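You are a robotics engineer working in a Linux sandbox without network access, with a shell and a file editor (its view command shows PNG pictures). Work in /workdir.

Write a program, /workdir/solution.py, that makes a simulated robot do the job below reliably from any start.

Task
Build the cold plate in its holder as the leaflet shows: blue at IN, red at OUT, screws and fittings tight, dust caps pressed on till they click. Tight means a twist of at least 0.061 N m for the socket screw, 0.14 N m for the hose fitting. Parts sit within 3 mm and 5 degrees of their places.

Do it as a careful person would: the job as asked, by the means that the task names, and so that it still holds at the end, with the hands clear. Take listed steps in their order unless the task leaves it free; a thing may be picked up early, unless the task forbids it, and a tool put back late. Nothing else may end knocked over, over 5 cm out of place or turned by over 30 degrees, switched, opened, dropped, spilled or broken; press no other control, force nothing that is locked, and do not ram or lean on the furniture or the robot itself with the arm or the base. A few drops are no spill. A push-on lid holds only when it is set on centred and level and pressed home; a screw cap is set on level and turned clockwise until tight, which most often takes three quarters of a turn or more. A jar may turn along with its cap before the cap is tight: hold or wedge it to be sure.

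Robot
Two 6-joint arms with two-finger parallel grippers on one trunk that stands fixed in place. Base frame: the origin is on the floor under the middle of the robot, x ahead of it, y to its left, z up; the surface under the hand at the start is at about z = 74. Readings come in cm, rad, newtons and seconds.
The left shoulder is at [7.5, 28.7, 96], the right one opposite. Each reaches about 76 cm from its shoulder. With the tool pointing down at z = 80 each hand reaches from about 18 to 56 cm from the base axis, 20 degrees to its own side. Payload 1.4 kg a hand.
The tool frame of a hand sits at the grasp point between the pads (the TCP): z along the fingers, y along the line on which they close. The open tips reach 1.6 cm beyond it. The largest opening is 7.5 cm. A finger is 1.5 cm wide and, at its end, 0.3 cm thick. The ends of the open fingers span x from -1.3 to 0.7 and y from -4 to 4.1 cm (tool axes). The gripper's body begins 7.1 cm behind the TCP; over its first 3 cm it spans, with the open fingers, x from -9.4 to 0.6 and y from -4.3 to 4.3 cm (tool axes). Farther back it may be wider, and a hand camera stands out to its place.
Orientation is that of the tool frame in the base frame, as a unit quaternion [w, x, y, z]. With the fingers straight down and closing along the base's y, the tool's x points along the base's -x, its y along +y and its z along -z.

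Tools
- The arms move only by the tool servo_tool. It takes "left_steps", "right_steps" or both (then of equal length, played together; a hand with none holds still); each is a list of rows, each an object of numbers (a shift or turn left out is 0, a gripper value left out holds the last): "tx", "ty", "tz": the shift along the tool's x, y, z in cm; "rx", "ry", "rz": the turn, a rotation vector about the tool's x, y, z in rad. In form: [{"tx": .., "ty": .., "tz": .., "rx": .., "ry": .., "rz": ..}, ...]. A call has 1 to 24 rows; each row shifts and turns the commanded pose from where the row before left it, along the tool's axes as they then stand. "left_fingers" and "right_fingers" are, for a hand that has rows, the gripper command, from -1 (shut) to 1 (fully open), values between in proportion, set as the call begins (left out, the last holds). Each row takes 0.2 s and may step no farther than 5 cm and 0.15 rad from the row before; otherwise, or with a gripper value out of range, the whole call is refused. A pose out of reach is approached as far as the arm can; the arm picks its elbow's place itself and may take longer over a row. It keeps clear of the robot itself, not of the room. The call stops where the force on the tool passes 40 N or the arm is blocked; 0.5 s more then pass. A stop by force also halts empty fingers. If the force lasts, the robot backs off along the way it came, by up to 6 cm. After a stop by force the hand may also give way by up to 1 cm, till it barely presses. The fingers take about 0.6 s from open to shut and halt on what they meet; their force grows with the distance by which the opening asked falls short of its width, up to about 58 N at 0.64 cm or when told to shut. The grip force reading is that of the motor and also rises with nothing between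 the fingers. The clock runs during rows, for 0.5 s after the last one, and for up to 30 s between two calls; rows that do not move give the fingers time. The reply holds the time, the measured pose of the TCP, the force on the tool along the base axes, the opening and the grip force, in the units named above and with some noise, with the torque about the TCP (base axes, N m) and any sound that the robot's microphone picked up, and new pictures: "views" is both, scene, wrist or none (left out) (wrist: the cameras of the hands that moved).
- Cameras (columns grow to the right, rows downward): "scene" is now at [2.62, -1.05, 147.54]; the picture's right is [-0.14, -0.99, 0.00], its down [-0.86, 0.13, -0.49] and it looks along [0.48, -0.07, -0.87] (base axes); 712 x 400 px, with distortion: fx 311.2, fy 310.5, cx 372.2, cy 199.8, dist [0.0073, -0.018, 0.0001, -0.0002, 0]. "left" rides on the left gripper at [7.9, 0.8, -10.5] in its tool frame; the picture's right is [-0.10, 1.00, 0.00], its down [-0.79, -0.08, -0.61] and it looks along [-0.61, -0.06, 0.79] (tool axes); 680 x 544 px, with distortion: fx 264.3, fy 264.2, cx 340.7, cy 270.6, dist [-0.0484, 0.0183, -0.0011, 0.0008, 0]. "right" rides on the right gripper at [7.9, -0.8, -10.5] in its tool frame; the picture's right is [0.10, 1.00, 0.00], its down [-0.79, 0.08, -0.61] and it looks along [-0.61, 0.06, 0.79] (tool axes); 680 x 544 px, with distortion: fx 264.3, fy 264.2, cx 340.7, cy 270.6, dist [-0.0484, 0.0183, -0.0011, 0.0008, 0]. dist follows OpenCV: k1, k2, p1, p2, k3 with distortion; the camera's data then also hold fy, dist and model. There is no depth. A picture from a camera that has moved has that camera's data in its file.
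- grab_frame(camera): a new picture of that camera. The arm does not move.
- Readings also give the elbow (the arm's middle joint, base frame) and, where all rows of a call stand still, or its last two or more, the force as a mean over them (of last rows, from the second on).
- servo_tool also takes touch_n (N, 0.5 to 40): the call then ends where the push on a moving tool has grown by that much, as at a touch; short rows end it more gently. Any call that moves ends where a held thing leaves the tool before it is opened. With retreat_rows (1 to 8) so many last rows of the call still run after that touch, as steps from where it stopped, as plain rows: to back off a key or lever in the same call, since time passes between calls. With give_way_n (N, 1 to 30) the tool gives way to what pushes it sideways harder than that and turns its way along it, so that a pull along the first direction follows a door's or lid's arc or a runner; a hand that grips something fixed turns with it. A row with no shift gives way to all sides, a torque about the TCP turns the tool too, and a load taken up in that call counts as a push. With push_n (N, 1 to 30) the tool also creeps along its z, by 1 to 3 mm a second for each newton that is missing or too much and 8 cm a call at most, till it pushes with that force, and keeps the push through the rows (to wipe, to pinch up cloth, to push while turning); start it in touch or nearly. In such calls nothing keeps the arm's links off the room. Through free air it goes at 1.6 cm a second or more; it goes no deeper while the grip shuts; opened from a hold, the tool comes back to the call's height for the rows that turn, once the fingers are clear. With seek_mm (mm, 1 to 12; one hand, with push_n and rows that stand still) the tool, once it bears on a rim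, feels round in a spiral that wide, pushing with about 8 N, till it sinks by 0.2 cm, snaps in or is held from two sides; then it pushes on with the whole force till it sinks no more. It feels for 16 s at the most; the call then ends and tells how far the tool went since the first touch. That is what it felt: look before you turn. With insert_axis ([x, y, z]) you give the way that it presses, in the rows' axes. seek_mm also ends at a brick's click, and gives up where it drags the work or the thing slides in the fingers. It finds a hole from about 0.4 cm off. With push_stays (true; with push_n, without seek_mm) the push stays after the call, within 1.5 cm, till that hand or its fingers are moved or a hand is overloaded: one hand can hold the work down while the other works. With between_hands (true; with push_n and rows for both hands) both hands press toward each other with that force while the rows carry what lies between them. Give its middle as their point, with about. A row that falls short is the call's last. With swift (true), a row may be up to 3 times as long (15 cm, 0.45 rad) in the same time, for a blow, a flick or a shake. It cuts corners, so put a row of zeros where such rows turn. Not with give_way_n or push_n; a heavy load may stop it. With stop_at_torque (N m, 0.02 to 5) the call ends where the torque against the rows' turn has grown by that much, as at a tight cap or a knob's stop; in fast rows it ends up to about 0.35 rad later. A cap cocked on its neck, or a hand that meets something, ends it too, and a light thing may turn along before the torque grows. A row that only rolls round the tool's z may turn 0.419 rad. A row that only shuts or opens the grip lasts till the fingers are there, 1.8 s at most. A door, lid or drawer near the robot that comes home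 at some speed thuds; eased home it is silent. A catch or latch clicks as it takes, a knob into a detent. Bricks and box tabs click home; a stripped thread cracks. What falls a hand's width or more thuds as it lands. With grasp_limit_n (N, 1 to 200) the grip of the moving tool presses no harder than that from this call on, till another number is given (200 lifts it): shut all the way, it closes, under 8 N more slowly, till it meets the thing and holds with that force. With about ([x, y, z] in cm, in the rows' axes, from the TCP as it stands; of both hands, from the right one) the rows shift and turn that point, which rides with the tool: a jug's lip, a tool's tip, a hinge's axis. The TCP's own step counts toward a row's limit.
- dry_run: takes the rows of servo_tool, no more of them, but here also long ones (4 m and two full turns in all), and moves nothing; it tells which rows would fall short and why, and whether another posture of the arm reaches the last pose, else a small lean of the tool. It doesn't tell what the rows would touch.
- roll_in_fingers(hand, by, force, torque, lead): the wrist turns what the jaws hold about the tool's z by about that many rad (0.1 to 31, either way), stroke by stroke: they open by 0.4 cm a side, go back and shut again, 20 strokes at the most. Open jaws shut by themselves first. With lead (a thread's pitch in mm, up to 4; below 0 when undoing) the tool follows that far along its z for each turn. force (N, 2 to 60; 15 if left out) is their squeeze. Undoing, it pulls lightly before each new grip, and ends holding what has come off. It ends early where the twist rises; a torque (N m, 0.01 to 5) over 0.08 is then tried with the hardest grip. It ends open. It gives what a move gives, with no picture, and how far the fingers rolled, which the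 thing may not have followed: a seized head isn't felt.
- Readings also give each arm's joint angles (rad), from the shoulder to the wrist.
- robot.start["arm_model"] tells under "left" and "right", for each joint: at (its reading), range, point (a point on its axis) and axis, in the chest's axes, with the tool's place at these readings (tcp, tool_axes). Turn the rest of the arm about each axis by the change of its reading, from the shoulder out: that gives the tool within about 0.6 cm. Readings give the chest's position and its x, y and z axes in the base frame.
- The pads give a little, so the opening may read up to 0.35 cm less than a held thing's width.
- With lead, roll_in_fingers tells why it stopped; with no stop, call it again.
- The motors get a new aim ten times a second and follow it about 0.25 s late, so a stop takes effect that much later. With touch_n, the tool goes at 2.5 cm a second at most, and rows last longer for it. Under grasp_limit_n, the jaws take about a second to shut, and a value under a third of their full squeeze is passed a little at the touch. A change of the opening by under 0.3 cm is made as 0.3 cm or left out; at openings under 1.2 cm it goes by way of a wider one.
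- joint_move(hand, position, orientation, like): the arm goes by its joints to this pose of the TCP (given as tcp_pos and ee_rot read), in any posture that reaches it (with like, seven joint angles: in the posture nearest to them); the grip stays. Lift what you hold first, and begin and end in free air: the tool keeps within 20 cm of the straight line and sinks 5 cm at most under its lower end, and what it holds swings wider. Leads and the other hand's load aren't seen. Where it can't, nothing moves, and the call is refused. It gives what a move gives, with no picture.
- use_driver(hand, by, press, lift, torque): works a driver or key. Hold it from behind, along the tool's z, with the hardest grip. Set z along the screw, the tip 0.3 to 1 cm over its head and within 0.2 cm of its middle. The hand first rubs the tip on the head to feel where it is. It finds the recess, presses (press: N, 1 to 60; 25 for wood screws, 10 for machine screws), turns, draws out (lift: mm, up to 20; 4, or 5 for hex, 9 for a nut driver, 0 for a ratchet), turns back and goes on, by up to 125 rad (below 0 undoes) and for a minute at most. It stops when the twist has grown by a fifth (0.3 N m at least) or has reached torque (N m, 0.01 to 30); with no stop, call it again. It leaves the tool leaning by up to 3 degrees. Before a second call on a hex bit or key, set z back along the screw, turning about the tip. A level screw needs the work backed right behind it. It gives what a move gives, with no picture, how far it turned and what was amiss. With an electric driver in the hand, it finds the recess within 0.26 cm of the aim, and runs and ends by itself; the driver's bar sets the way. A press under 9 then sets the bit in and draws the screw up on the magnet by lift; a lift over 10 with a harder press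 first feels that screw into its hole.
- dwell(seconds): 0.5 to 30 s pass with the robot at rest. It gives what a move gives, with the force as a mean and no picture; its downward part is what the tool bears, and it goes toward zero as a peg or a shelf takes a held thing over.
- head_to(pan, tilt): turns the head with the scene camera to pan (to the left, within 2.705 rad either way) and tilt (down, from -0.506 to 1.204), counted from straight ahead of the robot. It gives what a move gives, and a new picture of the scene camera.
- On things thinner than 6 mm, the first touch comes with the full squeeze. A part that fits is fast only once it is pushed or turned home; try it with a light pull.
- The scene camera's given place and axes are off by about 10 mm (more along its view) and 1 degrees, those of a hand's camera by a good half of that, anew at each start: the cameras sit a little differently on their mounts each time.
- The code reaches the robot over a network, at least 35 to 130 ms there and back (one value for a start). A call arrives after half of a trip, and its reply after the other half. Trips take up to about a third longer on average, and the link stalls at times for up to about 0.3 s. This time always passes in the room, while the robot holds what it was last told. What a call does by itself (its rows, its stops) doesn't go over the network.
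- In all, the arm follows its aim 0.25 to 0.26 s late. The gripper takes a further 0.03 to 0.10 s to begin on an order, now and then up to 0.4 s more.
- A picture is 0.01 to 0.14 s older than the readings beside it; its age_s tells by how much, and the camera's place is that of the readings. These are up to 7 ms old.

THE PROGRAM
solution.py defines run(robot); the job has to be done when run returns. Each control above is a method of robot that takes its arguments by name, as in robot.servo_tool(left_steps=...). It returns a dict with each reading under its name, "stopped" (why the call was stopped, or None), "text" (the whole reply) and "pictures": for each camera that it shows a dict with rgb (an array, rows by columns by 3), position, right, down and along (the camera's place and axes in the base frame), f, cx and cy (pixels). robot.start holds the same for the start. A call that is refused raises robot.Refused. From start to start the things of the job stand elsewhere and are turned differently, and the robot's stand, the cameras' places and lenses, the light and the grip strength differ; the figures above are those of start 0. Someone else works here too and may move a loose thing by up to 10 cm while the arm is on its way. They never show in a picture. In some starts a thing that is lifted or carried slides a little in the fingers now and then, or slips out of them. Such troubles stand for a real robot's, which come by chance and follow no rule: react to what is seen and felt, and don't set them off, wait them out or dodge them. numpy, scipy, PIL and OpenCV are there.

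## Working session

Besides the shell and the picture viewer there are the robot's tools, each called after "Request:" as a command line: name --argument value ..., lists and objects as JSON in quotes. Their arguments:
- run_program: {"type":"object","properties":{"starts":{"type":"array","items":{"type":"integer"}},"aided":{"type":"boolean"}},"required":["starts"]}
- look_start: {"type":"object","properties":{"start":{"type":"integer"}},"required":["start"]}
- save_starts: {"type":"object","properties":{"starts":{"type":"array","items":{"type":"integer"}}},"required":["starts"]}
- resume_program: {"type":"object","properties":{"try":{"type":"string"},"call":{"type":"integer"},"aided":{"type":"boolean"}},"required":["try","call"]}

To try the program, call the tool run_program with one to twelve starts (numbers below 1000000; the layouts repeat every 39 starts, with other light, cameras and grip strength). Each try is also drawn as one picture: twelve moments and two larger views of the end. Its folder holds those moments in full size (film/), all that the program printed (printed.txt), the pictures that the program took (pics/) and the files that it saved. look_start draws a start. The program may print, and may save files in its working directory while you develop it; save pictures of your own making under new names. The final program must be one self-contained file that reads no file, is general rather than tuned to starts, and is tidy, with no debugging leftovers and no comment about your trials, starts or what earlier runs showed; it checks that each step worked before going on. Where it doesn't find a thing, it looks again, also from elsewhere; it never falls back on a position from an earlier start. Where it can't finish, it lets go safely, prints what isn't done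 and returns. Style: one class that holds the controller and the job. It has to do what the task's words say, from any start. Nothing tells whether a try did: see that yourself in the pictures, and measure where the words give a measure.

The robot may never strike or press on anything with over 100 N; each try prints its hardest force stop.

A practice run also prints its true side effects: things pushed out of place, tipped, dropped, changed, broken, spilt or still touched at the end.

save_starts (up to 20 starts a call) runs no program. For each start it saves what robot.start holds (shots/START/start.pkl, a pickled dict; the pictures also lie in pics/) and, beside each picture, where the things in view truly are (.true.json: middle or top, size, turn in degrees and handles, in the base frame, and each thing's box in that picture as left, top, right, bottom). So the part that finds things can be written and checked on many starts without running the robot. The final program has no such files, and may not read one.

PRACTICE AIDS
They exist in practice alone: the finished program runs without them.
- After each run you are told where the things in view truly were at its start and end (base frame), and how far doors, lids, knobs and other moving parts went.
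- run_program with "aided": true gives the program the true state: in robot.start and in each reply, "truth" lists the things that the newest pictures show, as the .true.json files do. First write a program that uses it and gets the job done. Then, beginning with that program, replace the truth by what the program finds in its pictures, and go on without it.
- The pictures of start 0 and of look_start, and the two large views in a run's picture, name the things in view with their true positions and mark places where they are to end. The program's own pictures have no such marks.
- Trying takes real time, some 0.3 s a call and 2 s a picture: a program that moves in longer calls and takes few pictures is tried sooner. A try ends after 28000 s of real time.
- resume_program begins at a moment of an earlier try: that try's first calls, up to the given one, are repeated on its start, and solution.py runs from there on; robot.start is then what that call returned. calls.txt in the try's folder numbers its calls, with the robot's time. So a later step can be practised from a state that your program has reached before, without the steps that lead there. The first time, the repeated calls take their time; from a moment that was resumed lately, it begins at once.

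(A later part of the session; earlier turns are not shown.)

```bash
cd /workdir && cp -r src /tmp/src_bak5 && cat src/40_motion.py src/50_sight.py
```

```text
# ----------------------------------------------------------------------------------------------
# The controller and the job
# ----------------------------------------------------------------------------------------------

STIFFNESS = np.array([8000.0, 8000.0, 8000.0, 4000.0, 1000.0, 1000.0])
FRICTION_BAND = np.array([0.0075, 0.014, 0.009, 0.008, 0.007, 0.006])
SWING_PLAY = 0.0025
STROKE_STEP = 0.135
ANY_WAY = 24


class Assembler:
    """Moves the arms, finds the parts and builds the cold plate."""

    def __init__(self, robot):
        self.robot = robot
        self.now = dict(robot.start)
        self.things = []
        self.holder = self.workpiece = None
        self.clicked = False
        self.to_do = ["base", "fins", "gasket", "manifold", "screws", "fittings", "dust caps"]
        self.arms = {hand: SimpleNamespace(
            aim=self.motors(hand), swing=self.motors(hand)[0], way=np.ones(6), sag=np.zeros(6), band=FRICTION_BAND.copy(),
            errors=ERROR_MEAN.copy(), sightings=[], drift=np.eye(4), held=None, grip=None, grasp=None, tried=[])
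            for hand in HANDS}

    # ---- readings ----------------------------------------------------------------------------

    def call(self, control, **arguments):
        reply = getattr(self.robot, control)(**arguments)
        self.now.update(reply)
        self.clicked = self.clicked or any(sound in str(reply.get("heard")) for sound in ("snap", "click"))
        return reply

    def motors(self, hand):
        """The motors' angles, made to agree with the tool position, which is read more finely."""
        T = pose(self.now[hand + "_tcp_pos"], Rotation.from_quat(np.roll(self.now[hand + "_ee_rot"], -1)).as_matrix())
        q = np.delete(self.now[hand + "_joint angles"], 2)
        J = jacobian(hand, q) * np.array([[100], [100], [100], [1000], [1000], [1000]])
        miss = offset(forward(hand, q), T) * (100, 100, 100, 1000, 1000, 1000)
        return q + np.linalg.solve(J.T @ J + 1e6 * np.eye(6), J.T @ miss)

    def joints(self, hand):
        """The joint angles; the first joint follows its motor only once its play is taken up."""
        arm, q = self.arms[hand], self.motors(hand)
        q[0] = arm.swing = np.clip(arm.swing, q[0] - SWING_PLAY, q[0] + SWING_PLAY)
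        return q

    def tool(self, hand, q=None):
        arm = self.arms[hand]
        return arm.drift @ true_tool(hand, self.joints(hand) if q is None else q, arm.errors)[0]

    def opening(self, hand):
        return self.now[hand + "_grip_width"]

    def solve(self, hand, T):
        """The joint readings at which the true tool stands at T."""
        arm = self.arms[hand]
        T = inverse(arm.drift) @ T
        q = joints_for(hand, T) - arm.errors[:6]
        for _ in range(2):
            slopes = true_tool(hand, np.clip(q, JOINT_LOW, JOINT_HIGH), arm.errors)[1]
            q = joints_for(hand, nudged(T, -slopes[:, 6:] @ arm.errors[6:])) - arm.errors[:6]
        return q

    # ---- motion ------------------------------------------------------------------------------

    def drive(self, hand, aims, pace=3.0, **options):
        """Sends the commanded joint angles through the aims, by pace cm a row at most."""
        arm, path = self.arms[hand], [self.arms[hand].aim]
        for aim in aims:
            probes = [forward(hand, q) for q in np.linspace(path[-1], aim, 7)]
            steps = 6 * np.array([offset(A, B) for A, B in itertools.pairwise(probes)])
            count = int(max(norm(steps[:, :3]).max() / pace, norm(steps[:, 3:]).max() / 0.144)) + 1
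            path += list(np.linspace(path[-1], aim, count + 1)[1:])
        for first in range(0, len(path) - 1, 24):
            part = path[first:first + 25]
            steps = [inverse(forward(hand, a)) @ forward(hand, b) for a, b in itertools.pairwise(part)]
            rows = [dict(zip(("tx", "ty", "tz", "rx", "ry", "rz"), offset(np.eye(4), D).tolist())) for D in steps]
            reply = self.call("servo_tool", **{hand + "_steps": rows}, **options)
            arm.aim = part[-1]
            if reply["stopped"]:
                arm.aim = self.joints(hand)
                break
        if arm.held and ("left the tool" in str(reply["stopped"]) or self.opening(hand) < 0.3 * arm.grip.width):
            raise RuntimeError(f"the {self.let_go(hand).kind} has slipped out of the fingers")
        return reply

    def move(self, hand, path, pace=3.0, push=None, **options):
        """Takes the joints along a path, leading each by the lag that its friction is known to cause.

        With push (N) the tool is in touch with something, and the soft joints are wound up to press down so hard.
        """
        arm, aims = self.arms[hand], []
        last, aim, moved = self.joints(hand), arm.aim, np.zeros(6, bool)
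        for q in path:
            turning = (q - last) * arm.way < -0.0008
            moving = turning | ((q - last) * arm.way > 0.0003) | (push is not None)
            arm.swing = last[0] if turning[0] else arm.swing
            arm.way = np.where(turning, -arm.way, arm.way)
            aim = np.where(moving, q + arm.sag + arm.band * arm.way, aim)
            last, moved = np.where(moving, q, last), moved | moving
            aims.append(aim - (push or 0) * jacobian(hand, q)[2] / STIFFNESS)
        reply = self.drive(hand, aims, pace, **options)
        if push is None and not reply["stopped"]:
            short = np.clip(last - self.joints(hand), -0.03, 0.03) * moved
            arm.sag = np.clip(arm.sag + 0.5 * short, -0.07, 0.07)
            arm.band = np.clip(arm.band + 0.1 * short * arm.way, 0.6 * FRICTION_BAND, 1.3 * FRICTION_BAND)
        return reply

    def slide(self, hand, T, pace=1.5, **options):
        """Moves the tool to T in a straight line."""
        start = self.tool(hand)
        step = offset(start, T)
        count = int(max(norm(step[:3]) / (0.8 * pace), norm(step[3:]) / 0.11)) + 1
        path = [self.solve(hand, nudged(start, step * k / count)) for k in range(1, count + 1)]
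        return self.move(hand, path, max(pace, 3.0), **options)

    def settle(self, hand, T, within=0.06, point=(0.0, 0.0, 0.0), span=3.0):
        """Comes down to T in short strokes, all alike, until a point of the tool lands within so many cm of its place.

        A turn about the vertical counts with the lever span.
        """
        path = [self.solve(hand, shifted(T, height * EZ)) for height in (0.6, 0.3, 0)]
        way = np.where(np.abs(path[2] - path[0]) > 0.0006, np.sign(path[2] - path[0]), 1)
        for attempt in range(10):
            self.move(hand, [path[0] - 0.005 * way] + path)
            miss = offset(self.tool(hand) @ pose(point), T @ pose(point))
            if norm(miss * (1, 1, 0.3, 1, 1, span)) < within * (1 + 0.1 * attempt):
                return True
        return False

    def sink(self, hand, depth):
        """Goes on straight down from where the tool has come to rest, leaving the friction of its joints as it is."""
        arm, T = self.arms[hand], self.tool(hand)
        lead = arm.aim - self.solve(hand, T)
        self.drive(hand, [self.solve(hand, shifted(T, -d * EZ)) + lead for d in np.linspace(0, depth, int(depth / 0.2) + 2)[1:]])

    def set_fingers(self, hand, opening, force=200, width=0.0):
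        """Opens the fingers so wide, or shuts them with a limited force on a width, and gives the opening reached."""
        order = {hand + "_fingers": float(np.clip(opening / 3.75 - 1, -1, 1)), "grasp_limit_n": force}
        for _ in range(4):
            before = self.opening(hand)
            self.drive(hand, [self.arms[hand].aim] * 2, **order)
            if min(abs(self.opening(hand) - before), abs(self.opening(hand) - opening - width) - 0.15) < 0.04:
                break
        return self.opening(hand)

    # ---- keeping clear -----------------------------------------------------------------------

    def balls(self, hand, q, T, opening):
        arm = self.arms[hand]
        local = hand_balls(hand, opening)
        return np.vstack([np.c_[apply(T, local[:, :3]), local[:, 3]],
                          arm_balls(hand, q + arm.errors[:6]) + np.r_[arm.errors[6:9], 0]])

    def surroundings(self, hand, spare=(), without=None, alone=False):
        """What a hand has to keep off. Its fingers may come near the things to spare; alone, the other arm is away."""
        gone = [arm.held for arm in self.arms.values()] + [without]
        boxes = [(thing.T @ frame, half, thing in spare) for thing in self.things if thing not in gone
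                 for frame, half in thing.boxes]
        boxes += [(shifted(frame, self.arms[hand].errors[6:9]), half, False) for frame, half in ROBOT_BOXES]
        frames, halves, spared = map(np.array, zip(*boxes))
        other = OTHER[hand]
        balls = self.balls(other, self.joints(other), self.tool(other), self.opening(other))
        return SimpleNamespace(frames=frames, halves=halves, spared=spared, balls=balls[:0] if alone else balls)

    def clearance(self, hand, T, opening, around, q=None):
        """The least gap (cm) round the hand with the tool at T; below zero where the arm cannot stand so."""
        q = self.solve(hand, T) if q is None else q
        if joint_room(q) < 0:
            return joint_room(q) - 10
        balls = self.balls(hand, q, T, opening)
        gaps = box_gaps(balls, around.frames, around.halves)
        gaps[around.spared, :FINGER_BALLS] = np.inf
        between = norm(balls[:, None, :3] - around.balls[:, :3]) - balls[:, 3:] - around.balls[:, 3]
        return min(gaps.min(), between.min(initial=99) - 1.5, (balls[TIP_BALLS:, 2] - balls[TIP_BALLS:, 3]).min() - TABLE)

    def risk(self, hand, path, around):
        """By how much hand and load fall short of a safe margin along the joint path; near its ends less will do."""
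        arm = self.arms[hand]

        def gap(q):
            T = self.tool(hand, q)
            least = self.clearance(hand, T, self.opening(hand), around, np.clip(q, JOINT_LOW, JOINT_HIGH))
            if not arm.held:
                return least
            load = apply(T @ arm.grasp, np.vstack(box_hulls(arm.held.boxes, 0)))
            return min(least, load[:, 2].min() - TABLE, box_gaps(np.c_[load, np.zeros(len(load))], around.frames, around.halves).min())
        probes = np.vstack([np.linspace(a, b, int(np.abs(b - a).max() / 0.05) + 2) for a, b in itertools.pairwise(path)])
        gaps, way = np.array([gap(q) for q in probes]), np.r_[0, np.cumsum(norm(np.diff(probes, axis=0)))]
        margins = np.minimum(gaps[0] + 6 * way, gaps[-1] + 6 * (way[-1] - way)) - 0.2
        return np.max(np.minimum(margins, 4) - gaps) if gaps.min() > min(margins.min(), 0.1) else np.inf

    def raised(self, hand, T, height):
        """Joints for a pose over T at that height, drawn toward the shoulder where the reach is short."""
        inward = unit((6 - T[0, 3], 30 * SIDE[hand] - T[1, 3], 0))
        lift = max(height - T[2, 3], 0)
        options = [self.solve(hand, shifted(T, lift * (EZ + k * inward))) for k in (0, 0.25, -0.25, 0.5)]
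        return np.clip(max(options, key=lambda q: min(joint_room(q), 0)), JOINT_LOW, JOINT_HIGH)

    def travel(self, hand, T, opening=None):
        """Takes the tool to T over the top of everything but no higher than need be, backing off first if it has to."""
        arm = self.arms[hand]
        arm.drift = np.eye(4)
        start, here, goal, around = self.joints(hand), self.tool(hand), self.solve(hand, T), self.surroundings(hand)
        exits = [here] + [shifted(here, 8 * way) for way in (-here[:3, 2], SIDE[hand] * EY + 0.3 * EZ, 0.3 * EZ - EX)]
        least, best = np.inf, None
        for first, height in itertools.product(exits, TABLE + np.array([6, 9, 13, 18, 24, 30])):
            path = [] if first is here else [self.raised(hand, first, 0)]
            path += [self.raised(hand, end, height) for end in (first, T) if end[2, 3] < height] + [goal]
            if least > 0.3 and (risk := self.risk(hand, [start] + path, around)) < least - 0.3:
                least, best = risk, path
        options = {} if opening is None else {hand + "_fingers": min(opening / 3.75 - 1, 1.0)}
        pace = 2.0 if least > 1 else 3.0 if arm.held else 4.0
        if joint_room(goal) < -0.08 or best is None or self.move(hand, best, pace, **options)["stopped"]:
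            raise RuntimeError(f"the {hand} arm has no free way to {T[:3, 3].round(1)}")

    def park(self, hand):
        s = SIDE[hand]
        T = pose((22, 45 * s, 102), attitude(0.7 * s, 0.35))
        if norm(offset(self.tool(hand), T)) > 4:
            self.travel(hand, T)

    def bearing(self, hand, point):
        return math.atan2(point[1] - 30 * SIDE[hand], point[0] - 6)

    # ---- seeing ------------------------------------------------------------------------------

    def look(self, hand):
        """A new view from a hand's camera, with the grippers masked out."""
        arm = self.arms[hand]
        view = make_view(self.call("grab_frame", camera=hand)["pictures"][hand])
        view.q, view.opening = self.joints(hand), self.opening(hand)
        self.place_view(hand, view)
        self.mask(view, self.tool(OTHER[hand]), gripper_hulls(self.opening(OTHER[hand])))
        if arm.held:
            arm.held.T = view.tool @ arm.grasp
        return view

    def place_view(self, hand, view):
        errors = self.arms[hand].errors
        view.tool = self.arms[hand].drift @ true_tool(hand, view.q, errors)[0]
        view.T = view.tool @ camera_mount(hand, errors)
        view.hidden[4:-4, 4:-4] = 0
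        self.mask(view, view.tool, gripper_hulls(view.opening))

    @staticmethod
    def mask(view, T, hulls):
        for hull in hulls:
            points = apply(T, hull)
            pixels = project(view, points[(points - view.T[:3, 3]) @ view.T[:3, 2] > 1])
            if len(pixels) > 2:
                outline = cv2.convexHull(np.rint(pixels).astype(np.int32))
                cv2.fillConvexPoly(view.hidden, outline, 255)
                cv2.polylines(view.hidden, [outline], True, 255, 3)

    def outlook(self, hand, point, heading, lean, distance):
        """The clear tool pose nearest to that heading and lean from which the camera sees the point past the fingers."""
        radial = self.bearing(hand, point)
        for share, extra in sorted(itertools.product((1, 0.7, 0.4, 0), (0, 0.15, -0.15, 0.3, -0.3, 0.5, -0.5, 0.7, -0.7)),
                                   key=lambda option: abs(option[1]) - option[0]):
            T = pose(point, attitude(radial + share * wrap(heading - radial), lean + extra)) @ pose((-2.5, 0, -distance))
            if self.solve(hand, T)[2] > 0.7 and self.clearance(hand, T, 7.5, self.surroundings(hand)) > 2.5:
                return T
        return None

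    def vantage(self, hand, point, wish, distance, subject=None):
        """Takes a hand's camera to where it sees the point, along the line of sight that wish rates best; tells if it could."""
        around = self.surroundings(hand)
        boxes = [(t.T @ frame, half) for t in self.things if t is not subject for frame, half in t.boxes]
        options = itertools.product(self.bearing(hand, point) + np.arange(-1.2, 1.3, 0.3), np.arange(-0.5, 1, 0.15),
                                    ((-0.2, 0), (-0.45, 0), (-0.3, 0.55), (-0.3, -0.55)), (1, 1.2, 1.5, 1.9, 2.4))
        sights, poses = zip(*((attitude(heading, lean) @ unit((*ray, 1)) * distance * stretch, pose(point, attitude(heading, lean)))
                              for heading, lean, ray, stretch in options))
        sights, poses = np.array(sights), np.array(poses) @ pose(-CAMERA)
        poses[:, :3, 3] -= sights
        merits = (wish(unit(sights)) - norm(sights) / distance + 0.25 * self.comfort(hand, poses)
                  - 0.06 * norm(joints_for(hand, poses) - self.joints(hand)))
        for k in np.argsort(-merits)[:np.isfinite(merits).sum()]:
            line = point - np.outer(np.arange(2, norm(sights[k])), unit(sights[k]))
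            if (np.all(norm(line[:, None] - around.balls[:, :3]) > around.balls[:, 3] + 0.8)
                    and obstructed(point - sights[k], ring_edge(point + 0.2 * EZ, 0.6, ANY, 6)[:, :3], boxes).mean() < 0.4
                    and self.clearance(hand, poses[k], 7.5, around) > 2):
                self.travel(hand, poses[k], 7.5)
                return True
        return False

    def witness(self, hand, point):
        """Brings a hand's camera to see the point across the other one's line of sight; tells if it could."""
        other = self.tool(OTHER[hand])
        return self.vantage(hand, point, lambda rays: 1.5 * np.abs(rays @ other[:3, 1]) - 2 * np.maximum(rays[:, 2] + 0.5, 0),
                            17, self.arms[OTHER[hand]].held)

    def calibrate(self, hand):
        """Learns where the camera and the fingers truly are, from views of the fingers and of the holder."""
        arm, centre, views = self.arms[hand], self.holder.T[:3, 3], []
        radial = self.bearing(hand, centre)
        for turn, lean, distance, aside in ((0, 0.3, 19, 0), (0.3, 0.1, 14, 12), (1.2, 0.5, 13, 0), (0.4, 0.85, 14, 0),
                                            (-0.6, 0.8, 14, 0), (-1.2, 0.4, 13, 0), (-0.3, 0.4, 12, -6), (0, 0.5, 11, 0)):
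            T = self.outlook(hand, centre + EY * aside * SIDE[hand], radial + turn * SIDE[hand], lean, distance)
            if T is not None:
                self.travel(hand, T)
                views.append(self.look(hand))
        self.calibrate_mount(hand, views)
        for view in views + views[:2]:
            self.place_view(hand, view)
            guesses = [nudged(self.holder.T, np.r_[np.zeros(5), turn]) for turn in (0, 0.05, -0.05, 0.1, -0.1)]
            guesses = [T for _, T in sweep(view, guesses, holder_outline, 5)] if len(arm.sightings) < 3 else guesses
            fits = [fit_pose([view], T, holder_outline, (2, 2, 2, 0.1, 0.1, 0.1), (14, 8, 4, 2, 2)) for T in guesses[:2]]
            fit = max(fits, key=lambda fit: fit.score, default=None)
            if fit and fit.score > 0.6 and fit.count > 120 and not any(s.q is view.q for s in arm.sightings):
                self.learn(hand, view, fit, self.holder.T)
        if len(arm.sightings) < 5:
            raise RuntimeError(f"the {hand} camera does not make out the holder")

    def calibrate_mount(self, hand, views):
        """The fingers stay dark in every view while the background changes, so the brightest pixels outline them."""
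        edges = finger_outline(views[0].opening)
        first = views[0]
        picture = dict(rgb=200 * np.sort([view.image for view in views], 0)[len(views) // 2:].mean(0),
                       f=first.f[0], fy=first.f[1], cx=first.c[0], cy=first.c[1], dist=first.dist)
        view = make_view(picture, camera_mount(hand, ERROR_MEAN))
        view.q = None
        guesses = sweep(view, [pose(view.T[:3, 2] * depth) for depth in np.arange(-1.5, 1.6, 0.3)], lambda eye: edges, 2.2)
        fits = [fit_pose([view], T, lambda eye: edges, (1, 1, 1, 0.02, 0.02, 0.02), (14, 8, 4, 2, 2)) for _, T in guesses[:4]]
        fit = max(fits, key=lambda fit: fit.score)
        if fit.score < 0.6:
            raise RuntimeError(f"the {hand} camera does not make out its fingers")
        self.learn(hand, view, fit, np.eye(4))

    def learn(self, hand, view, fit, T):
        """Adds a sighting of something that is known to stand at T, and fits the arm's errors to all sightings."""
        arm = self.arms[hand]
        arm.sightings.append(SimpleNamespace(q=view.q, relative=inverse(view.T) @ fit.T, T=T,
                                             noise=np.linalg.inv(fit.info + 1e-3 * np.eye(6))))
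        for _ in range(3):
            info = np.diag(ERROR_SPREAD ** -2.0)
            pull = info @ (ERROR_MEAN - arm.errors)
            for sighting in arm.sightings:
                tool, slopes = np.eye(4), np.zeros((6, len(ERROR_MEAN)))
                if sighting.q is not None:
                    tool, slopes = true_tool(hand, sighting.q, arm.errors)
                camera = tool @ camera_mount(hand, arm.errors)
                seen = camera @ sighting.relative
                J = lever(seen[:3, 3] - tool[:3, 3]) @ slopes
                J[:, -6:] = lever(seen[:3, 3] - camera[:3, 3]) @ np.kron(np.eye(2), tool[:3, :3])
                weighted = np.linalg.solve(sighting.noise + 1e-6 * J[:, :6] @ J[:, :6].T, J).T
                info, pull = info + weighted @ J, pull + weighted @ offset(seen, sighting.T)
            arm.errors = arm.errors + np.linalg.solve(info, pull)

    def outline(self, *things, at=None):
        """The outline of the things, in the first one's frame, less what other things hide."""
        into, pieces = inverse(things[0].T), []
        for thing in things:
            local = inverse(thing.T if at is None else at)
            boxes = [(local @ t.T @ frame, half) for t in self.things if t is not thing for frame, half in t.boxes]
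            pieces.append((thing.shape, into @ thing.T, [box for box in boxes if norm(box[0][:3, 3]) < 13]))

        def edges_from(eye):
            found = []
            for shape, T, boxes in pieces:
                local = apply(inverse(T), eye)
                edges = shape.outline(local)
                edges = edges[~obstructed(local, edges[:, :3], boxes)] if boxes else edges
                found.append(np.hstack([apply(T, edges[:, :3]), edges[:, 3:6] @ T[:3, :3].T,
                                        edges[:, 6:9] @ T[:3, :3].T, edges[:, 9:]]))
            return np.vstack(found)
        return edges_from

    def anchor(self, hand, view, point=None):
        """Puts a view right by the holder and its topmost plate, and with it the arm's place, unless it is of a point elsewhere."""
        arm = self.arms[hand]
        if point is not None and norm(point - self.holder.T[:3, 3]) > 10:
            return view
        plate = sorted((t for t in self.things if t.fitted and t.shape.half == PLATE), key=lambda t: t.T[2, 3])[-1:]
        for things, spread, reaches in (([self.holder] + plate, (0.1, 0.1, 0.1, 0.004, 0.004, 0.004), (8, 4, 2, 2)),
                                        (plate, (0.05, 0.05, 0.02, 0.001, 0.001, 0.005), (3, 2))):
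            fit = things and fit_pose([view], things[0].T, self.outline(*things), spread, reaches)
            if fit and fit.score > 0.5 and fit.count > 40:
                fix = things[0].T @ inverse(fit.T)
                arm.drift, view.T, view.tool = fix @ arm.drift, fix @ view.T, fix @ view.tool
        if arm.held:
            arm.held.T = view.tool @ arm.grasp
        return view

    def match(self, thing, views, guesses, radius, spread, basis=np.eye(6)):
        """The best fit of a thing to the views, from guesses that may be so many cm off in the last view."""
        return best_fit(views, guesses, thing.shape, radius, spread, basis, lambda T: self.outline(thing, at=T))

    def find(self, thing, view):
        """Refines where a loose thing lies; tells if it is still there."""
        fit = self.match(thing, [view], [thing.T], 0.4, (0.12, 0.12, 0.12, 0.01, 0.01, 0.05))
        if fit.score > 0.4:
            thing.T = fit.T
        return fit.score > 0.4

    def check_grasp(self, hand, *views):
        """Measures how the held part sits in the fingers, and gives the fit's score; the last view is the hand's own.

        It can slide and turn only in the plane of the pads. One view tells little about depth, so it changes
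        the grasp only where the part has plainly slid.
        """
        arm, tool = self.arms[hand], views[-1].tool
        pinch, outline = apply(tool, PINCH), self.outline(arm.held)
        basis = lever(arm.held.T[:3, 3] - pinch) @ np.kron(np.eye(2), tool[:3, :3])
        loose = (0.2, 0.05, 0.2, 0.03, 0.1, 0.02)
        fit = fit_pose(views, arm.held.T, outline, loose if len(views) > 1 else (0.02, 0.02, 0.02, 0.01, 0.015, 0.01),
                       (4, 3, 2, 2), basis)
        if fit.score < (0.7 if len(views) > 1 else 0.45):
            steps = np.arange(-0.72, 0.73, 0.06)
            shifts, slides = np.array(list(itertools.product(steps, [0], steps))) @ tool[:3, :3].T, []
            for turn in np.arange(-0.48, 0.49, 0.04):
                T = turned_about(arm.held.T, pinch, tool[:3, 1] * turn)
                merits = scan(views, T, arm.held.shape.outline, shifts) - 0.1 * (norm(shifts) + abs(turn))
                slides.append((merits.max(), shifted(T, shifts[merits.argmax()])))
            for _, T in sorted(slides, key=lambda slide: -slide[0])[:3]:
                slid = fit_pose(views, T, outline, loose, (3, 2, 2), basis)
                fit = slid if slid.score > fit.score + (0.05 if len(views) > 1 else 0.15) else fit
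        if fit.score > 0.35:
            arm.held.T, arm.grasp = fit.T, inverse(tool) @ fit.T
        return fit.score
```

```bash
cd /workdir && cat src/55_survey.py src/60_handling.py
```

```text
    # ---- finding things ----------------------------------------------------------------------

    def find_bench(self):
        """Finds the holder, and with it what is bolted round it, and the two leaflets, from the head's camera."""
        level = np.eye(6)[:, (0, 1, 5)]
        for pan, tilt in ((0.05, 0.95), (0.4, 0.8), (-0.4, 0.8)):
            views = [make_view(self.call("head_to", pan=pan, tilt=tilt)["pictures"]["scene"])]
            fits = [best_fit(views, [flat(x, y, TABLE, turn) for turn in (0, 0.05, -0.05)], SHAPES["bench"], 7, (2, 2, 0.1), level)
                    for x in (36, 47, 58) for y in (-18, -6, 6, 18)]
            fit = max(fits, key=lambda fit: fit.score - (fit.T[0, 3] > REACH))
            if fit.score > 0.42:
                break
        else:
            raise RuntimeError("the holder is not to be seen")
        self.holder = make_thing("holder", fit.T)
        self.holder.fitted = True
        self.things = [self.holder, make_thing("fixtures", fit.T, FIXTURES)]
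        for y, facing in ((25, 0), (-23, math.pi)):
            guesses = [fit.T @ flat(x, y, z, facing + turn) for x in (18, 27) for z in (-2.5, 0, 2.5)
                       for turn in np.arange(-0.3, 0.31, 0.03)]
            T = best_fit(views, guesses, SHAPES["leaflet"], 10, (2, 2, 2, 0.02, 0.02, 0.1)).T
            self.things.append(make_thing("leaflet", flat(*on_level(views[0].T[:3, 3], T[:3, 3], TABLE), yaw_of(T[:3, 0]))))

    def traces(self, kind, view, points):
        """For each point: how much the view shows the colour of such a part there, and if no known thing would explain it."""
        hues, (bare, plain) = SHAPES[kind].hues, (SimpleNamespace(**{**vars(view), "hidden": view.hidden.copy()}) for _ in range(2))
        for thing in self.things:
            self.mask(bare, thing.T, box_hulls(thing.boxes, 1.2 if thing.kind == "leaflet" else 0.2))
            self.mask(plain, thing.T, box_hulls(COLOURED.get(thing.kind, thing.boxes), 0.4))
        pixels = project(view, apply(self.holder.T, BENCH[::4, ::4]))
        table = sample(view.image, pixels)[sample(bare.hidden, pixels, 255) == 0]
        cue = colour_cue(view.image / (np.median(table, 0) + 0.01 if len(table) > 12 else 1), hues)
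        pixels = project(view, points)
        return sample(cue, pixels), sample((plain if hues else bare).hidden, pixels, 255) == 0

    def spots(self, kind, views):
        """How strongly, and where, the views show traces of such a part."""
        shape, total, weight = SHAPES[kind], 0 * BENCH[..., 0], 3e-4
        grid = apply(self.holder.T, BENCH + (1.0 if shape.hues else 0.3) * EZ)
        for view in views:
            cue, unexplained = self.traces(kind, view, grid)
            trust = unexplained / norm(grid - view.T[:3, 3]) ** 2
            total, weight = total + trust * cue, weight + trust
        evidence, found = cv2.GaussianBlur(total / weight, (0, 0), max(0.5 * shape.half[0], 0.6) / BENCH_STEP), []
        while evidence.max() > 0.06 and len(found) < PARTS[kind] + 2:
            found.append((evidence.max(), grid[np.unravel_index(evidence.argmax(), evidence.shape)]))
            evidence[norm(grid - found[-1][1]) < shape.half[0] + 1.7] = 0
        return found

    def identify(self, kind, guesses, views):
        """Fits a part near the guesses to the two views that show that place best."""
        thing = make_thing(kind, guesses[0])
        points = ring_edge(middle(thing), thing.shape.half[0] + 1, ANY)[:, :3]
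        boxes = [(t.T @ frame, half) for t in self.things for frame, half in t.boxes]

        def merit(view):
            shown = (sample(view.hidden, project(view, points), 255) == 0) & ~obstructed(view.T[:3, 3], points, boxes)
            sight = view.T[:3, 3] - middle(thing)
            return shown.mean() ** 2 * sight[2] / norm(sight) ** 2
        best = [view for view in sorted(views, key=merit)[-2:] if merit(view) >= 0.4 * max(map(merit, views))]
        return self.match(thing, best, guesses, 0.7 + 0.5 * thing.shape.half[0], RESTING)

    def survey(self, views):
        """Looks in the views for every part that is not accounted for, and makes sure of each from near."""
        for kind, count in PARTS.items():
            if len(self.known(kind)) >= count:
                continue
            places = [(evidence, likely_poses(kind, spot, self.floor(spot))) for evidence, spot in self.spots(kind, views)]
            if kind == "screw":
                places += [(0.25, [self.holder.T @ pose((x, y, 0.35))]) for x, y in RACK_HOLES]
            fits = [self.identify(kind, guesses, views) for _, guesses in places]
            for fit, (evidence, _) in zip(fits, places):
                fit.score += 1.5 * min(evidence - 0.3, 0) * (kind != "manifold") + 0.1 * fit.sign
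            for fit in sorted(fits, key=lambda fit: -fit.score):
                if fit.score > 0.2 and len(self.known(kind)) < count:
                    self.things.append(make_thing(kind, fit.T))
                    self.inspect(self.things[-1])

    def overview(self, hand, points, distance=15):
        """Views from high over the points."""
        self.park(OTHER[hand])
        views = []
        for point in points:
            outlooks = (self.outlook(hand, point, 0, -0.2, distance + more) for more in (0, -3, 3, 6))
            T = next((T for T in outlooks if T is not None), None)
            if T is not None:
                self.travel(hand, T, 7.5)
                views.append(self.look(hand))
        return views

    def beat(self, hand):
        """The points over which a hand's camera takes in its half of the bench."""
        return apply(self.holder.T, [(x, y * SIDE[hand] + 3, 0) for x, y in ((4, 10), (-12, 10), (-12, 32), (4, 32))])

    def close_views(self, thing, guesses=None):
        """Two views of a thing from the nearer hand, the second from aside, and if it can be toward one of its ends."""
        centre, reach = middle(thing), thing.shape.half[0]
        hand = nearer_hand(centre)
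        self.park(OTHER[hand])
        if not self.vantage(hand, centre, lambda rays: -2 * rays[:, 2], 15.5 + 0.7 * reach, thing):
            return []
        views = [self.anchor(hand, self.look(hand), centre)]
        first = unit(centre - views[0].T[:3, 3])
        axis = (self.match(thing, views, guesses, 1.5, RESTING) if guesses else thing).T[:3, 2]
        if self.vantage(hand, centre, lambda rays: (4 * np.minimum(norm(rays - first), 0.6) - rays[:, 2]
                                                    + 2 * np.minimum(np.abs(rays @ axis), 0.55)), 16 + reach, thing):
            views.append(self.anchor(hand, self.look(hand), centre))
        return views

    def inspect(self, thing):
        """Measures how a loose thing lies, and forgets it if it is not there."""
        guesses = [thing.T] + likely_poses(thing.kind, middle(thing), self.floor(middle(thing)))
        views = self.close_views(thing, guesses)
        fit = self.match(thing, views, guesses, 1.5, (0.5, 0.5, 0.3, 0.06, 0.06, 0.2))
        self.things.remove(thing)
        seen = make_thing(thing.kind, fit.T)
        if views and thing.kind == "screw" and not standing(seen) and self.floor(middle(seen)) == TABLE:
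            body = apply(fit.T, np.vstack(box_hulls(thing.boxes, 0)))
            fit.score *= min(5 * max(np.mean(np.multiply(*self.traces("screw", view, body))) for view in views), 1.4)
        if fit.score > 0.45 and all(norm(middle(seen) - middle(t)) > 0.7 for t in self.things if t.shape and not t.fitted):
            thing.T, thing.sure = fit.T, True
            self.things.append(thing)

    def locate(self, kind):
        """The loose parts of a kind, each measured where it lies now. One that has gone is sought nearby, then all over."""
        for thing in self.known(kind):
            if not thing.fitted and not thing.sure:
                self.inspect(thing)
                if not thing.sure:
                    spot = middle(thing) * (1, 1, 0) + TABLE * EZ
                    self.survey(self.overview(nearer_hand(spot), [spot + 4 * EX, spot - 7 * EX]))
        for distance, shift in ((15, 0), (11, 3), (11, -3)):
            if all(thing.fitted for thing in self.known(kind)):
                self.survey([view for hand in HANDS for view in self.overview(hand, self.beat(hand) + shift * EX, distance)])
        return [thing for thing in self.known(kind) if not thing.fitted]

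    def known(self, kind):
        return [thing for thing in self.things if thing.kind == kind]

    def assembly(self):
        return [thing for thing in self.things if thing.fitted]

    def floor(self, spot):
        """The height of what a loose part rests on at that spot."""
        return max([TABLE] + [t.T[2, 3] + t.shape.height for t in self.things
                              if t.fitted and np.all(np.abs(apply(inverse(t.T), spot)[:2]) < t.shape.half)])

    # ---- taking and setting down -------------------------------------------------------------

    def comfort(self, hand, T):
        """How well the arm stands with the tool at each pose; minus infinity where it cannot."""
        errors = self.arms[hand].errors
        q = joints_for(hand, pose(-errors[6:9]) @ T) - errors[:6]
        room = joint_room(q)
        return np.where(room > 0.04, 4 * np.minimum(room, 0.3) + 1.5 * np.minimum(q[..., 2], 1.2), -np.inf)

    def ease(self, hand, T, opening, around):
        """How well the hand can work at T and leave it upward; minus infinity where it cannot."""
        if self.comfort(hand, T) < 0 or abs(T[2, 1]) > 0.2:
            return -np.inf
        errors = self.arms[hand].errors
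        gap = min(self.clearance(hand, S, opening, around, joints_for(hand, shifted(S, -errors[6:9])) - errors[:6])
                  for S in (T, shifted(T, 3.5 * EZ)))
        return self.comfort(hand, T) + 2.5 * math.sqrt(min(gap, 1.2)) if gap > 0.1 else -np.inf

    def staleness(self, hand, T):
        """How much speaks against gripping at T because the hand has gripped much like that before."""
        near = [S for S in self.arms[hand].tried if norm(S[:3, 3] - T[:3, 3]) < 2]
        return sum(1.2 * math.exp(-norm(offset(S, T)[3:]) / 0.5) for S in near)

    def grips(self, thing, around, goals=None):
        """The grips that a hand can have on a thing where it lies, or else that serve to set it at one of the goals."""
        found, ways, round_ = [], grip_ways(thing), thing.shape.profile and standing(thing)
        for hand, lean in itertools.product(HANDS, np.arange(-0.62, 0.9, 0.05)):
            options = []
            for number, way in enumerate(ways[:1] if goals and round_ else ways):
                hold = inverse(thing.T) @ grip_pose(way.point, way.tips, way.heading, lean)
                poses = np.array(goals or [thing.T]) @ hold
                poses = poses[self.comfort(hand, poses) > 0]
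                for play in (1.6, 0.7) if not goals else () if way.flaw else (0.6,):
                    opening = min(way.width + play + 3 * way.skew, 7.5)
                    merit = max((self.ease(hand, T, opening, around[hand]) for T in poses), default=-np.inf)
                    if merit > 0:
                        merit += play - way.flaw - 0.7 * abs(lean - 0.1) - self.staleness(hand, thing.T @ hold)
                        options.append(SimpleNamespace(merit=merit, hand=hand, way=number, lean=lean, hold=hold, width=way.width,
                                                       opening=opening, flaw=way.flaw, skew=way.skew))
                        break
            found += sorted(options, key=lambda grip: -grip.merit)[:1 if round_ else None]
        return found

    def free_places(self, thing):
        """Poses on the table's free parts, each in many directions, at the base frame's height."""
        x, y = self.holder.T[:2, 3]
        spots = np.array([(x + a, y + b, TABLE + 1, math.hypot(*thing.shape.half)) for a in np.arange(-17, 9, 2.5)
                          for b in np.arange(-36, 42, 2.5)])
        around = self.surroundings("left", without=thing)
        spots = spots[(box_gaps(spots, around.frames, around.halves).min(0) > 2.2) & (spots[:, 0] - spots[:, 3] > x - 19)]
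        return np.array([flat(a, b, 0, turn) for a, b, _, _ in spots for turn in np.arange(0, 6.28, 0.262)])

    def best_grip(self, grips, T, comforts, around):
        """Of the grips that come easiest with the thing at T, the first that is clear there, with its merit."""
        merits = comforts + [grip.merit for grip in grips]
        for k in np.argsort(-merits)[:5]:
            merit = grips[k].merit + self.ease(grips[k].hand, T @ grips[k].hold, grips[k].width + 2.5, around[grips[k].hand])
            if merit > 0:
                return merit, grips[k]
        return -np.inf, None

    def detour(self, thing, starts, goals, around, at_goal):
        """A grip and a place on the table to put the thing: if there is one, a place from which it can reach a goal."""
        free = self.free_places(thing)
        for onward, rest in itertools.product((goals, None), resting_poses(thing)):
            legs = [sorted(starts, key=lambda grip: -grip.merit)[:60]] + ([self.grips(make_thing(thing.kind, rest), at_goal, goals)] if onward else [])
            if not all(legs) or not len(free):
                continue
            places, routes = free @ rest, []
            comforts = [np.array([self.comfort(grip.hand, places @ grip.hold) for grip in leg]) for leg in legs]
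            hopes = sum((comfort.T + [grip.merit for grip in leg]).max(1) for comfort, leg in zip(comforts, legs))
            central = 0 if onward else -0.2 * np.abs(places[:, 1, 3])
            for k in np.argsort(-hopes - central)[:np.isfinite(hopes).sum()]:
                picks = [self.best_grip(leg, places[k], comfort[:, k], around) for comfort, leg in zip(comforts, legs)]
                if all(grip for _, grip in picks):
                    routes.append((sum(merit for merit, _ in picks), picks[0][1], places[k]))
                if len(routes) == 25:
                    break
            if routes:
                return max(routes, key=lambda route: route[0])[1:]
        return None, None

    def plan(self, thing, goals):
        """The best grip on the thing and, unless that serves for a goal, the place to put it down on the way."""
        around, at_goal = ({hand: self.surroundings(hand, spare, thing, alone=True) for hand in HANDS}
                           for spare in (() if thing.shape.profile else self.assembly(), self.assembly()))
        starts = self.grips(thing, around)
        routes = [(grip.merit + self.ease(grip.hand, goal @ grip.hold, grip.width + 0.6, at_goal[grip.hand]), grip)
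                  for grip in starts if not grip.flaw for goal in goals]
        merit, grip = max(routes, key=lambda route: route[0], default=(-np.inf, None))
        return (grip, None) if merit > 0 else self.detour(thing, starts, goals, around, at_goal)

    @staticmethod
    def planned_grip(thing, grip):
        way = grip_ways(thing)[grip.way]
        return grip_pose(way.point, way.tips, way.heading, grip.lean)

    def take(self, thing, grip):
        """Picks the thing up; tells if the hand holds it."""
        hand, arm, thing.sure = grip.hand, self.arms[grip.hand], False
        arm.tried.append(self.planned_grip(thing, grip))
        self.park(OTHER[hand])
        self.travel(hand, shifted(arm.tried[-1], 3.5 * EZ), max(grip.opening, 4))
        if not self.find(thing, self.look(hand)):
            return False
        self.set_fingers(hand, grip.opening)
        self.settle(hand, shifted(self.planned_grip(thing, grip), 1.2 * EZ), 0.25, PINCH, 0)
        if not self.find(thing, self.look(hand)):
            return False
        T = self.planned_grip(thing, grip)
        if not self.settle(hand, shifted(T, 0.2 * EZ), 0.12, PINCH, 0):
            raise RuntimeError(f"the fingers do not get round the {thing.kind}")
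        self.lower(hand, T[2, 3], 0.4)
        width = self.set_fingers(hand, 0, thing.shape.squeeze)
        if max(grip.width - 0.45, 0.15) < width < grip.width + 0.25 + 3 * grip.skew:
            arm.held, arm.grip, arm.grasp, grip.origin = thing, grip, inverse(self.tool(hand)) @ thing.T, thing.T
            if width < grip.width + 0.1:
                arm.grasp = squared_up(thing, arm.grasp)
        else:
            self.set_fingers(hand, grip.opening)
        self.slide(hand, shifted(T, 3.5 * EZ), 1.0)
        return arm.held is not None

    def release(self, hand, gap=0.6):
        """Opens the fingers without a jerk and draws the hand up."""
        arm, T = self.arms[hand], self.tool(hand)
        if arm.held:
            self.let_go(hand)
        self.drive(hand, [self.joints(hand) + arm.sag])
        self.set_fingers(hand, self.opening(hand) + gap)
        self.slide(hand, shifted(T, 3.5 * EZ), 1.0)

    def let_go(self, hand):
        """Notes that the held thing stays where it is now, and gives it."""
        arm, thing = self.arms[hand], self.arms[hand].held
        thing.T, arm.held = self.tool(hand) @ arm.grasp, None
        return thing

    def set_down(self, hand, place):
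        """Lays the held thing on the table."""
        T = place @ self.arms[hand].grip.hold
        self.travel(hand, shifted(T, 2 * EZ))
        self.settle(hand, shifted(T, 0.4 * EZ), 0.4)
        if self.lower(hand, T[2, 3] - 0.1, 0.4) > T[2, 3] + 2:
            raise RuntimeError("the hand does not get down to the table")
        self.release(hand, 1.2)

    def line_up(self, hand, hover, eyes, within):
        """Brings the held part to the hover pose, as the cameras of these hands see it."""
        arm, shape = self.arms[hand], self.arms[hand].held.shape
        span, around = 0 if shape.profile else 0.8 * shape.half[0], self.surroundings(hand, self.assembly(), alone=True)
        for attempt in range(6):
            if self.check_grasp(hand, *(self.anchor(eye, self.look(eye)) for eye in eyes)) < 0.35:
                break
            if attempt and norm(offset(arm.held.T, hover) * (1, 1, 0.2, 1, 1, span)) < within * (1.2 + 0.1 * attempt):
                return
            if self.clearance(hand, hover @ inverse(arm.grasp), self.opening(hand), around) < 0:
                break
            self.settle(hand, hover @ inverse(arm.grasp), within, arm.grasp[:3, 3], span)
        raise RuntimeError(f"the {arm.held.kind} does not line up with its seat")

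    def lower(self, hand, height, give=0.8):
        """Lets the tool down to that height, or until it trails its aim by so much; gives the height reached."""
        aimed = reached = self.tool(hand)[2, 3]
        while reached > height + 0.05 and aimed > reached - give:
            step = np.clip(reached - height, 0.25, 0.5)
            self.sink(hand, step)
            aimed, reached = aimed - step, self.tool(hand)[2, 3]
        return reached

    def circle(self, hand, T, radius, push):
        """Goes once round the upright through T, at the height that the tool has, pressing down."""
        T = shifted(T, (self.tool(hand)[2, 3] - T[2, 3]) * EZ)
        steps = [radius * rot(EZ * angle)[:, 0] for angle in np.arange(0, 6.3, 0.52)] + [0]
        self.move(hand, [self.solve(hand, shifted(T, step)) for step in steps], push=push)

    def press(self, hand, force):
        """Presses straight down, ever harder up to that force unless something clicks or slides, and eases off."""
        start = self.tool(hand)
        for push in np.linspace(6, force, 5):
            gone = offset(start, self.tool(hand))
            if self.clicked or norm(gone[:2]) > 0.7:
                break
            if self.move(hand, [self.solve(hand, shifted(start, gone[2] * EZ))] * 2, 1.5, push=push)["stopped"]:
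                break
        self.move(hand, [self.solve(hand, start)], 1.5, push=0)
```

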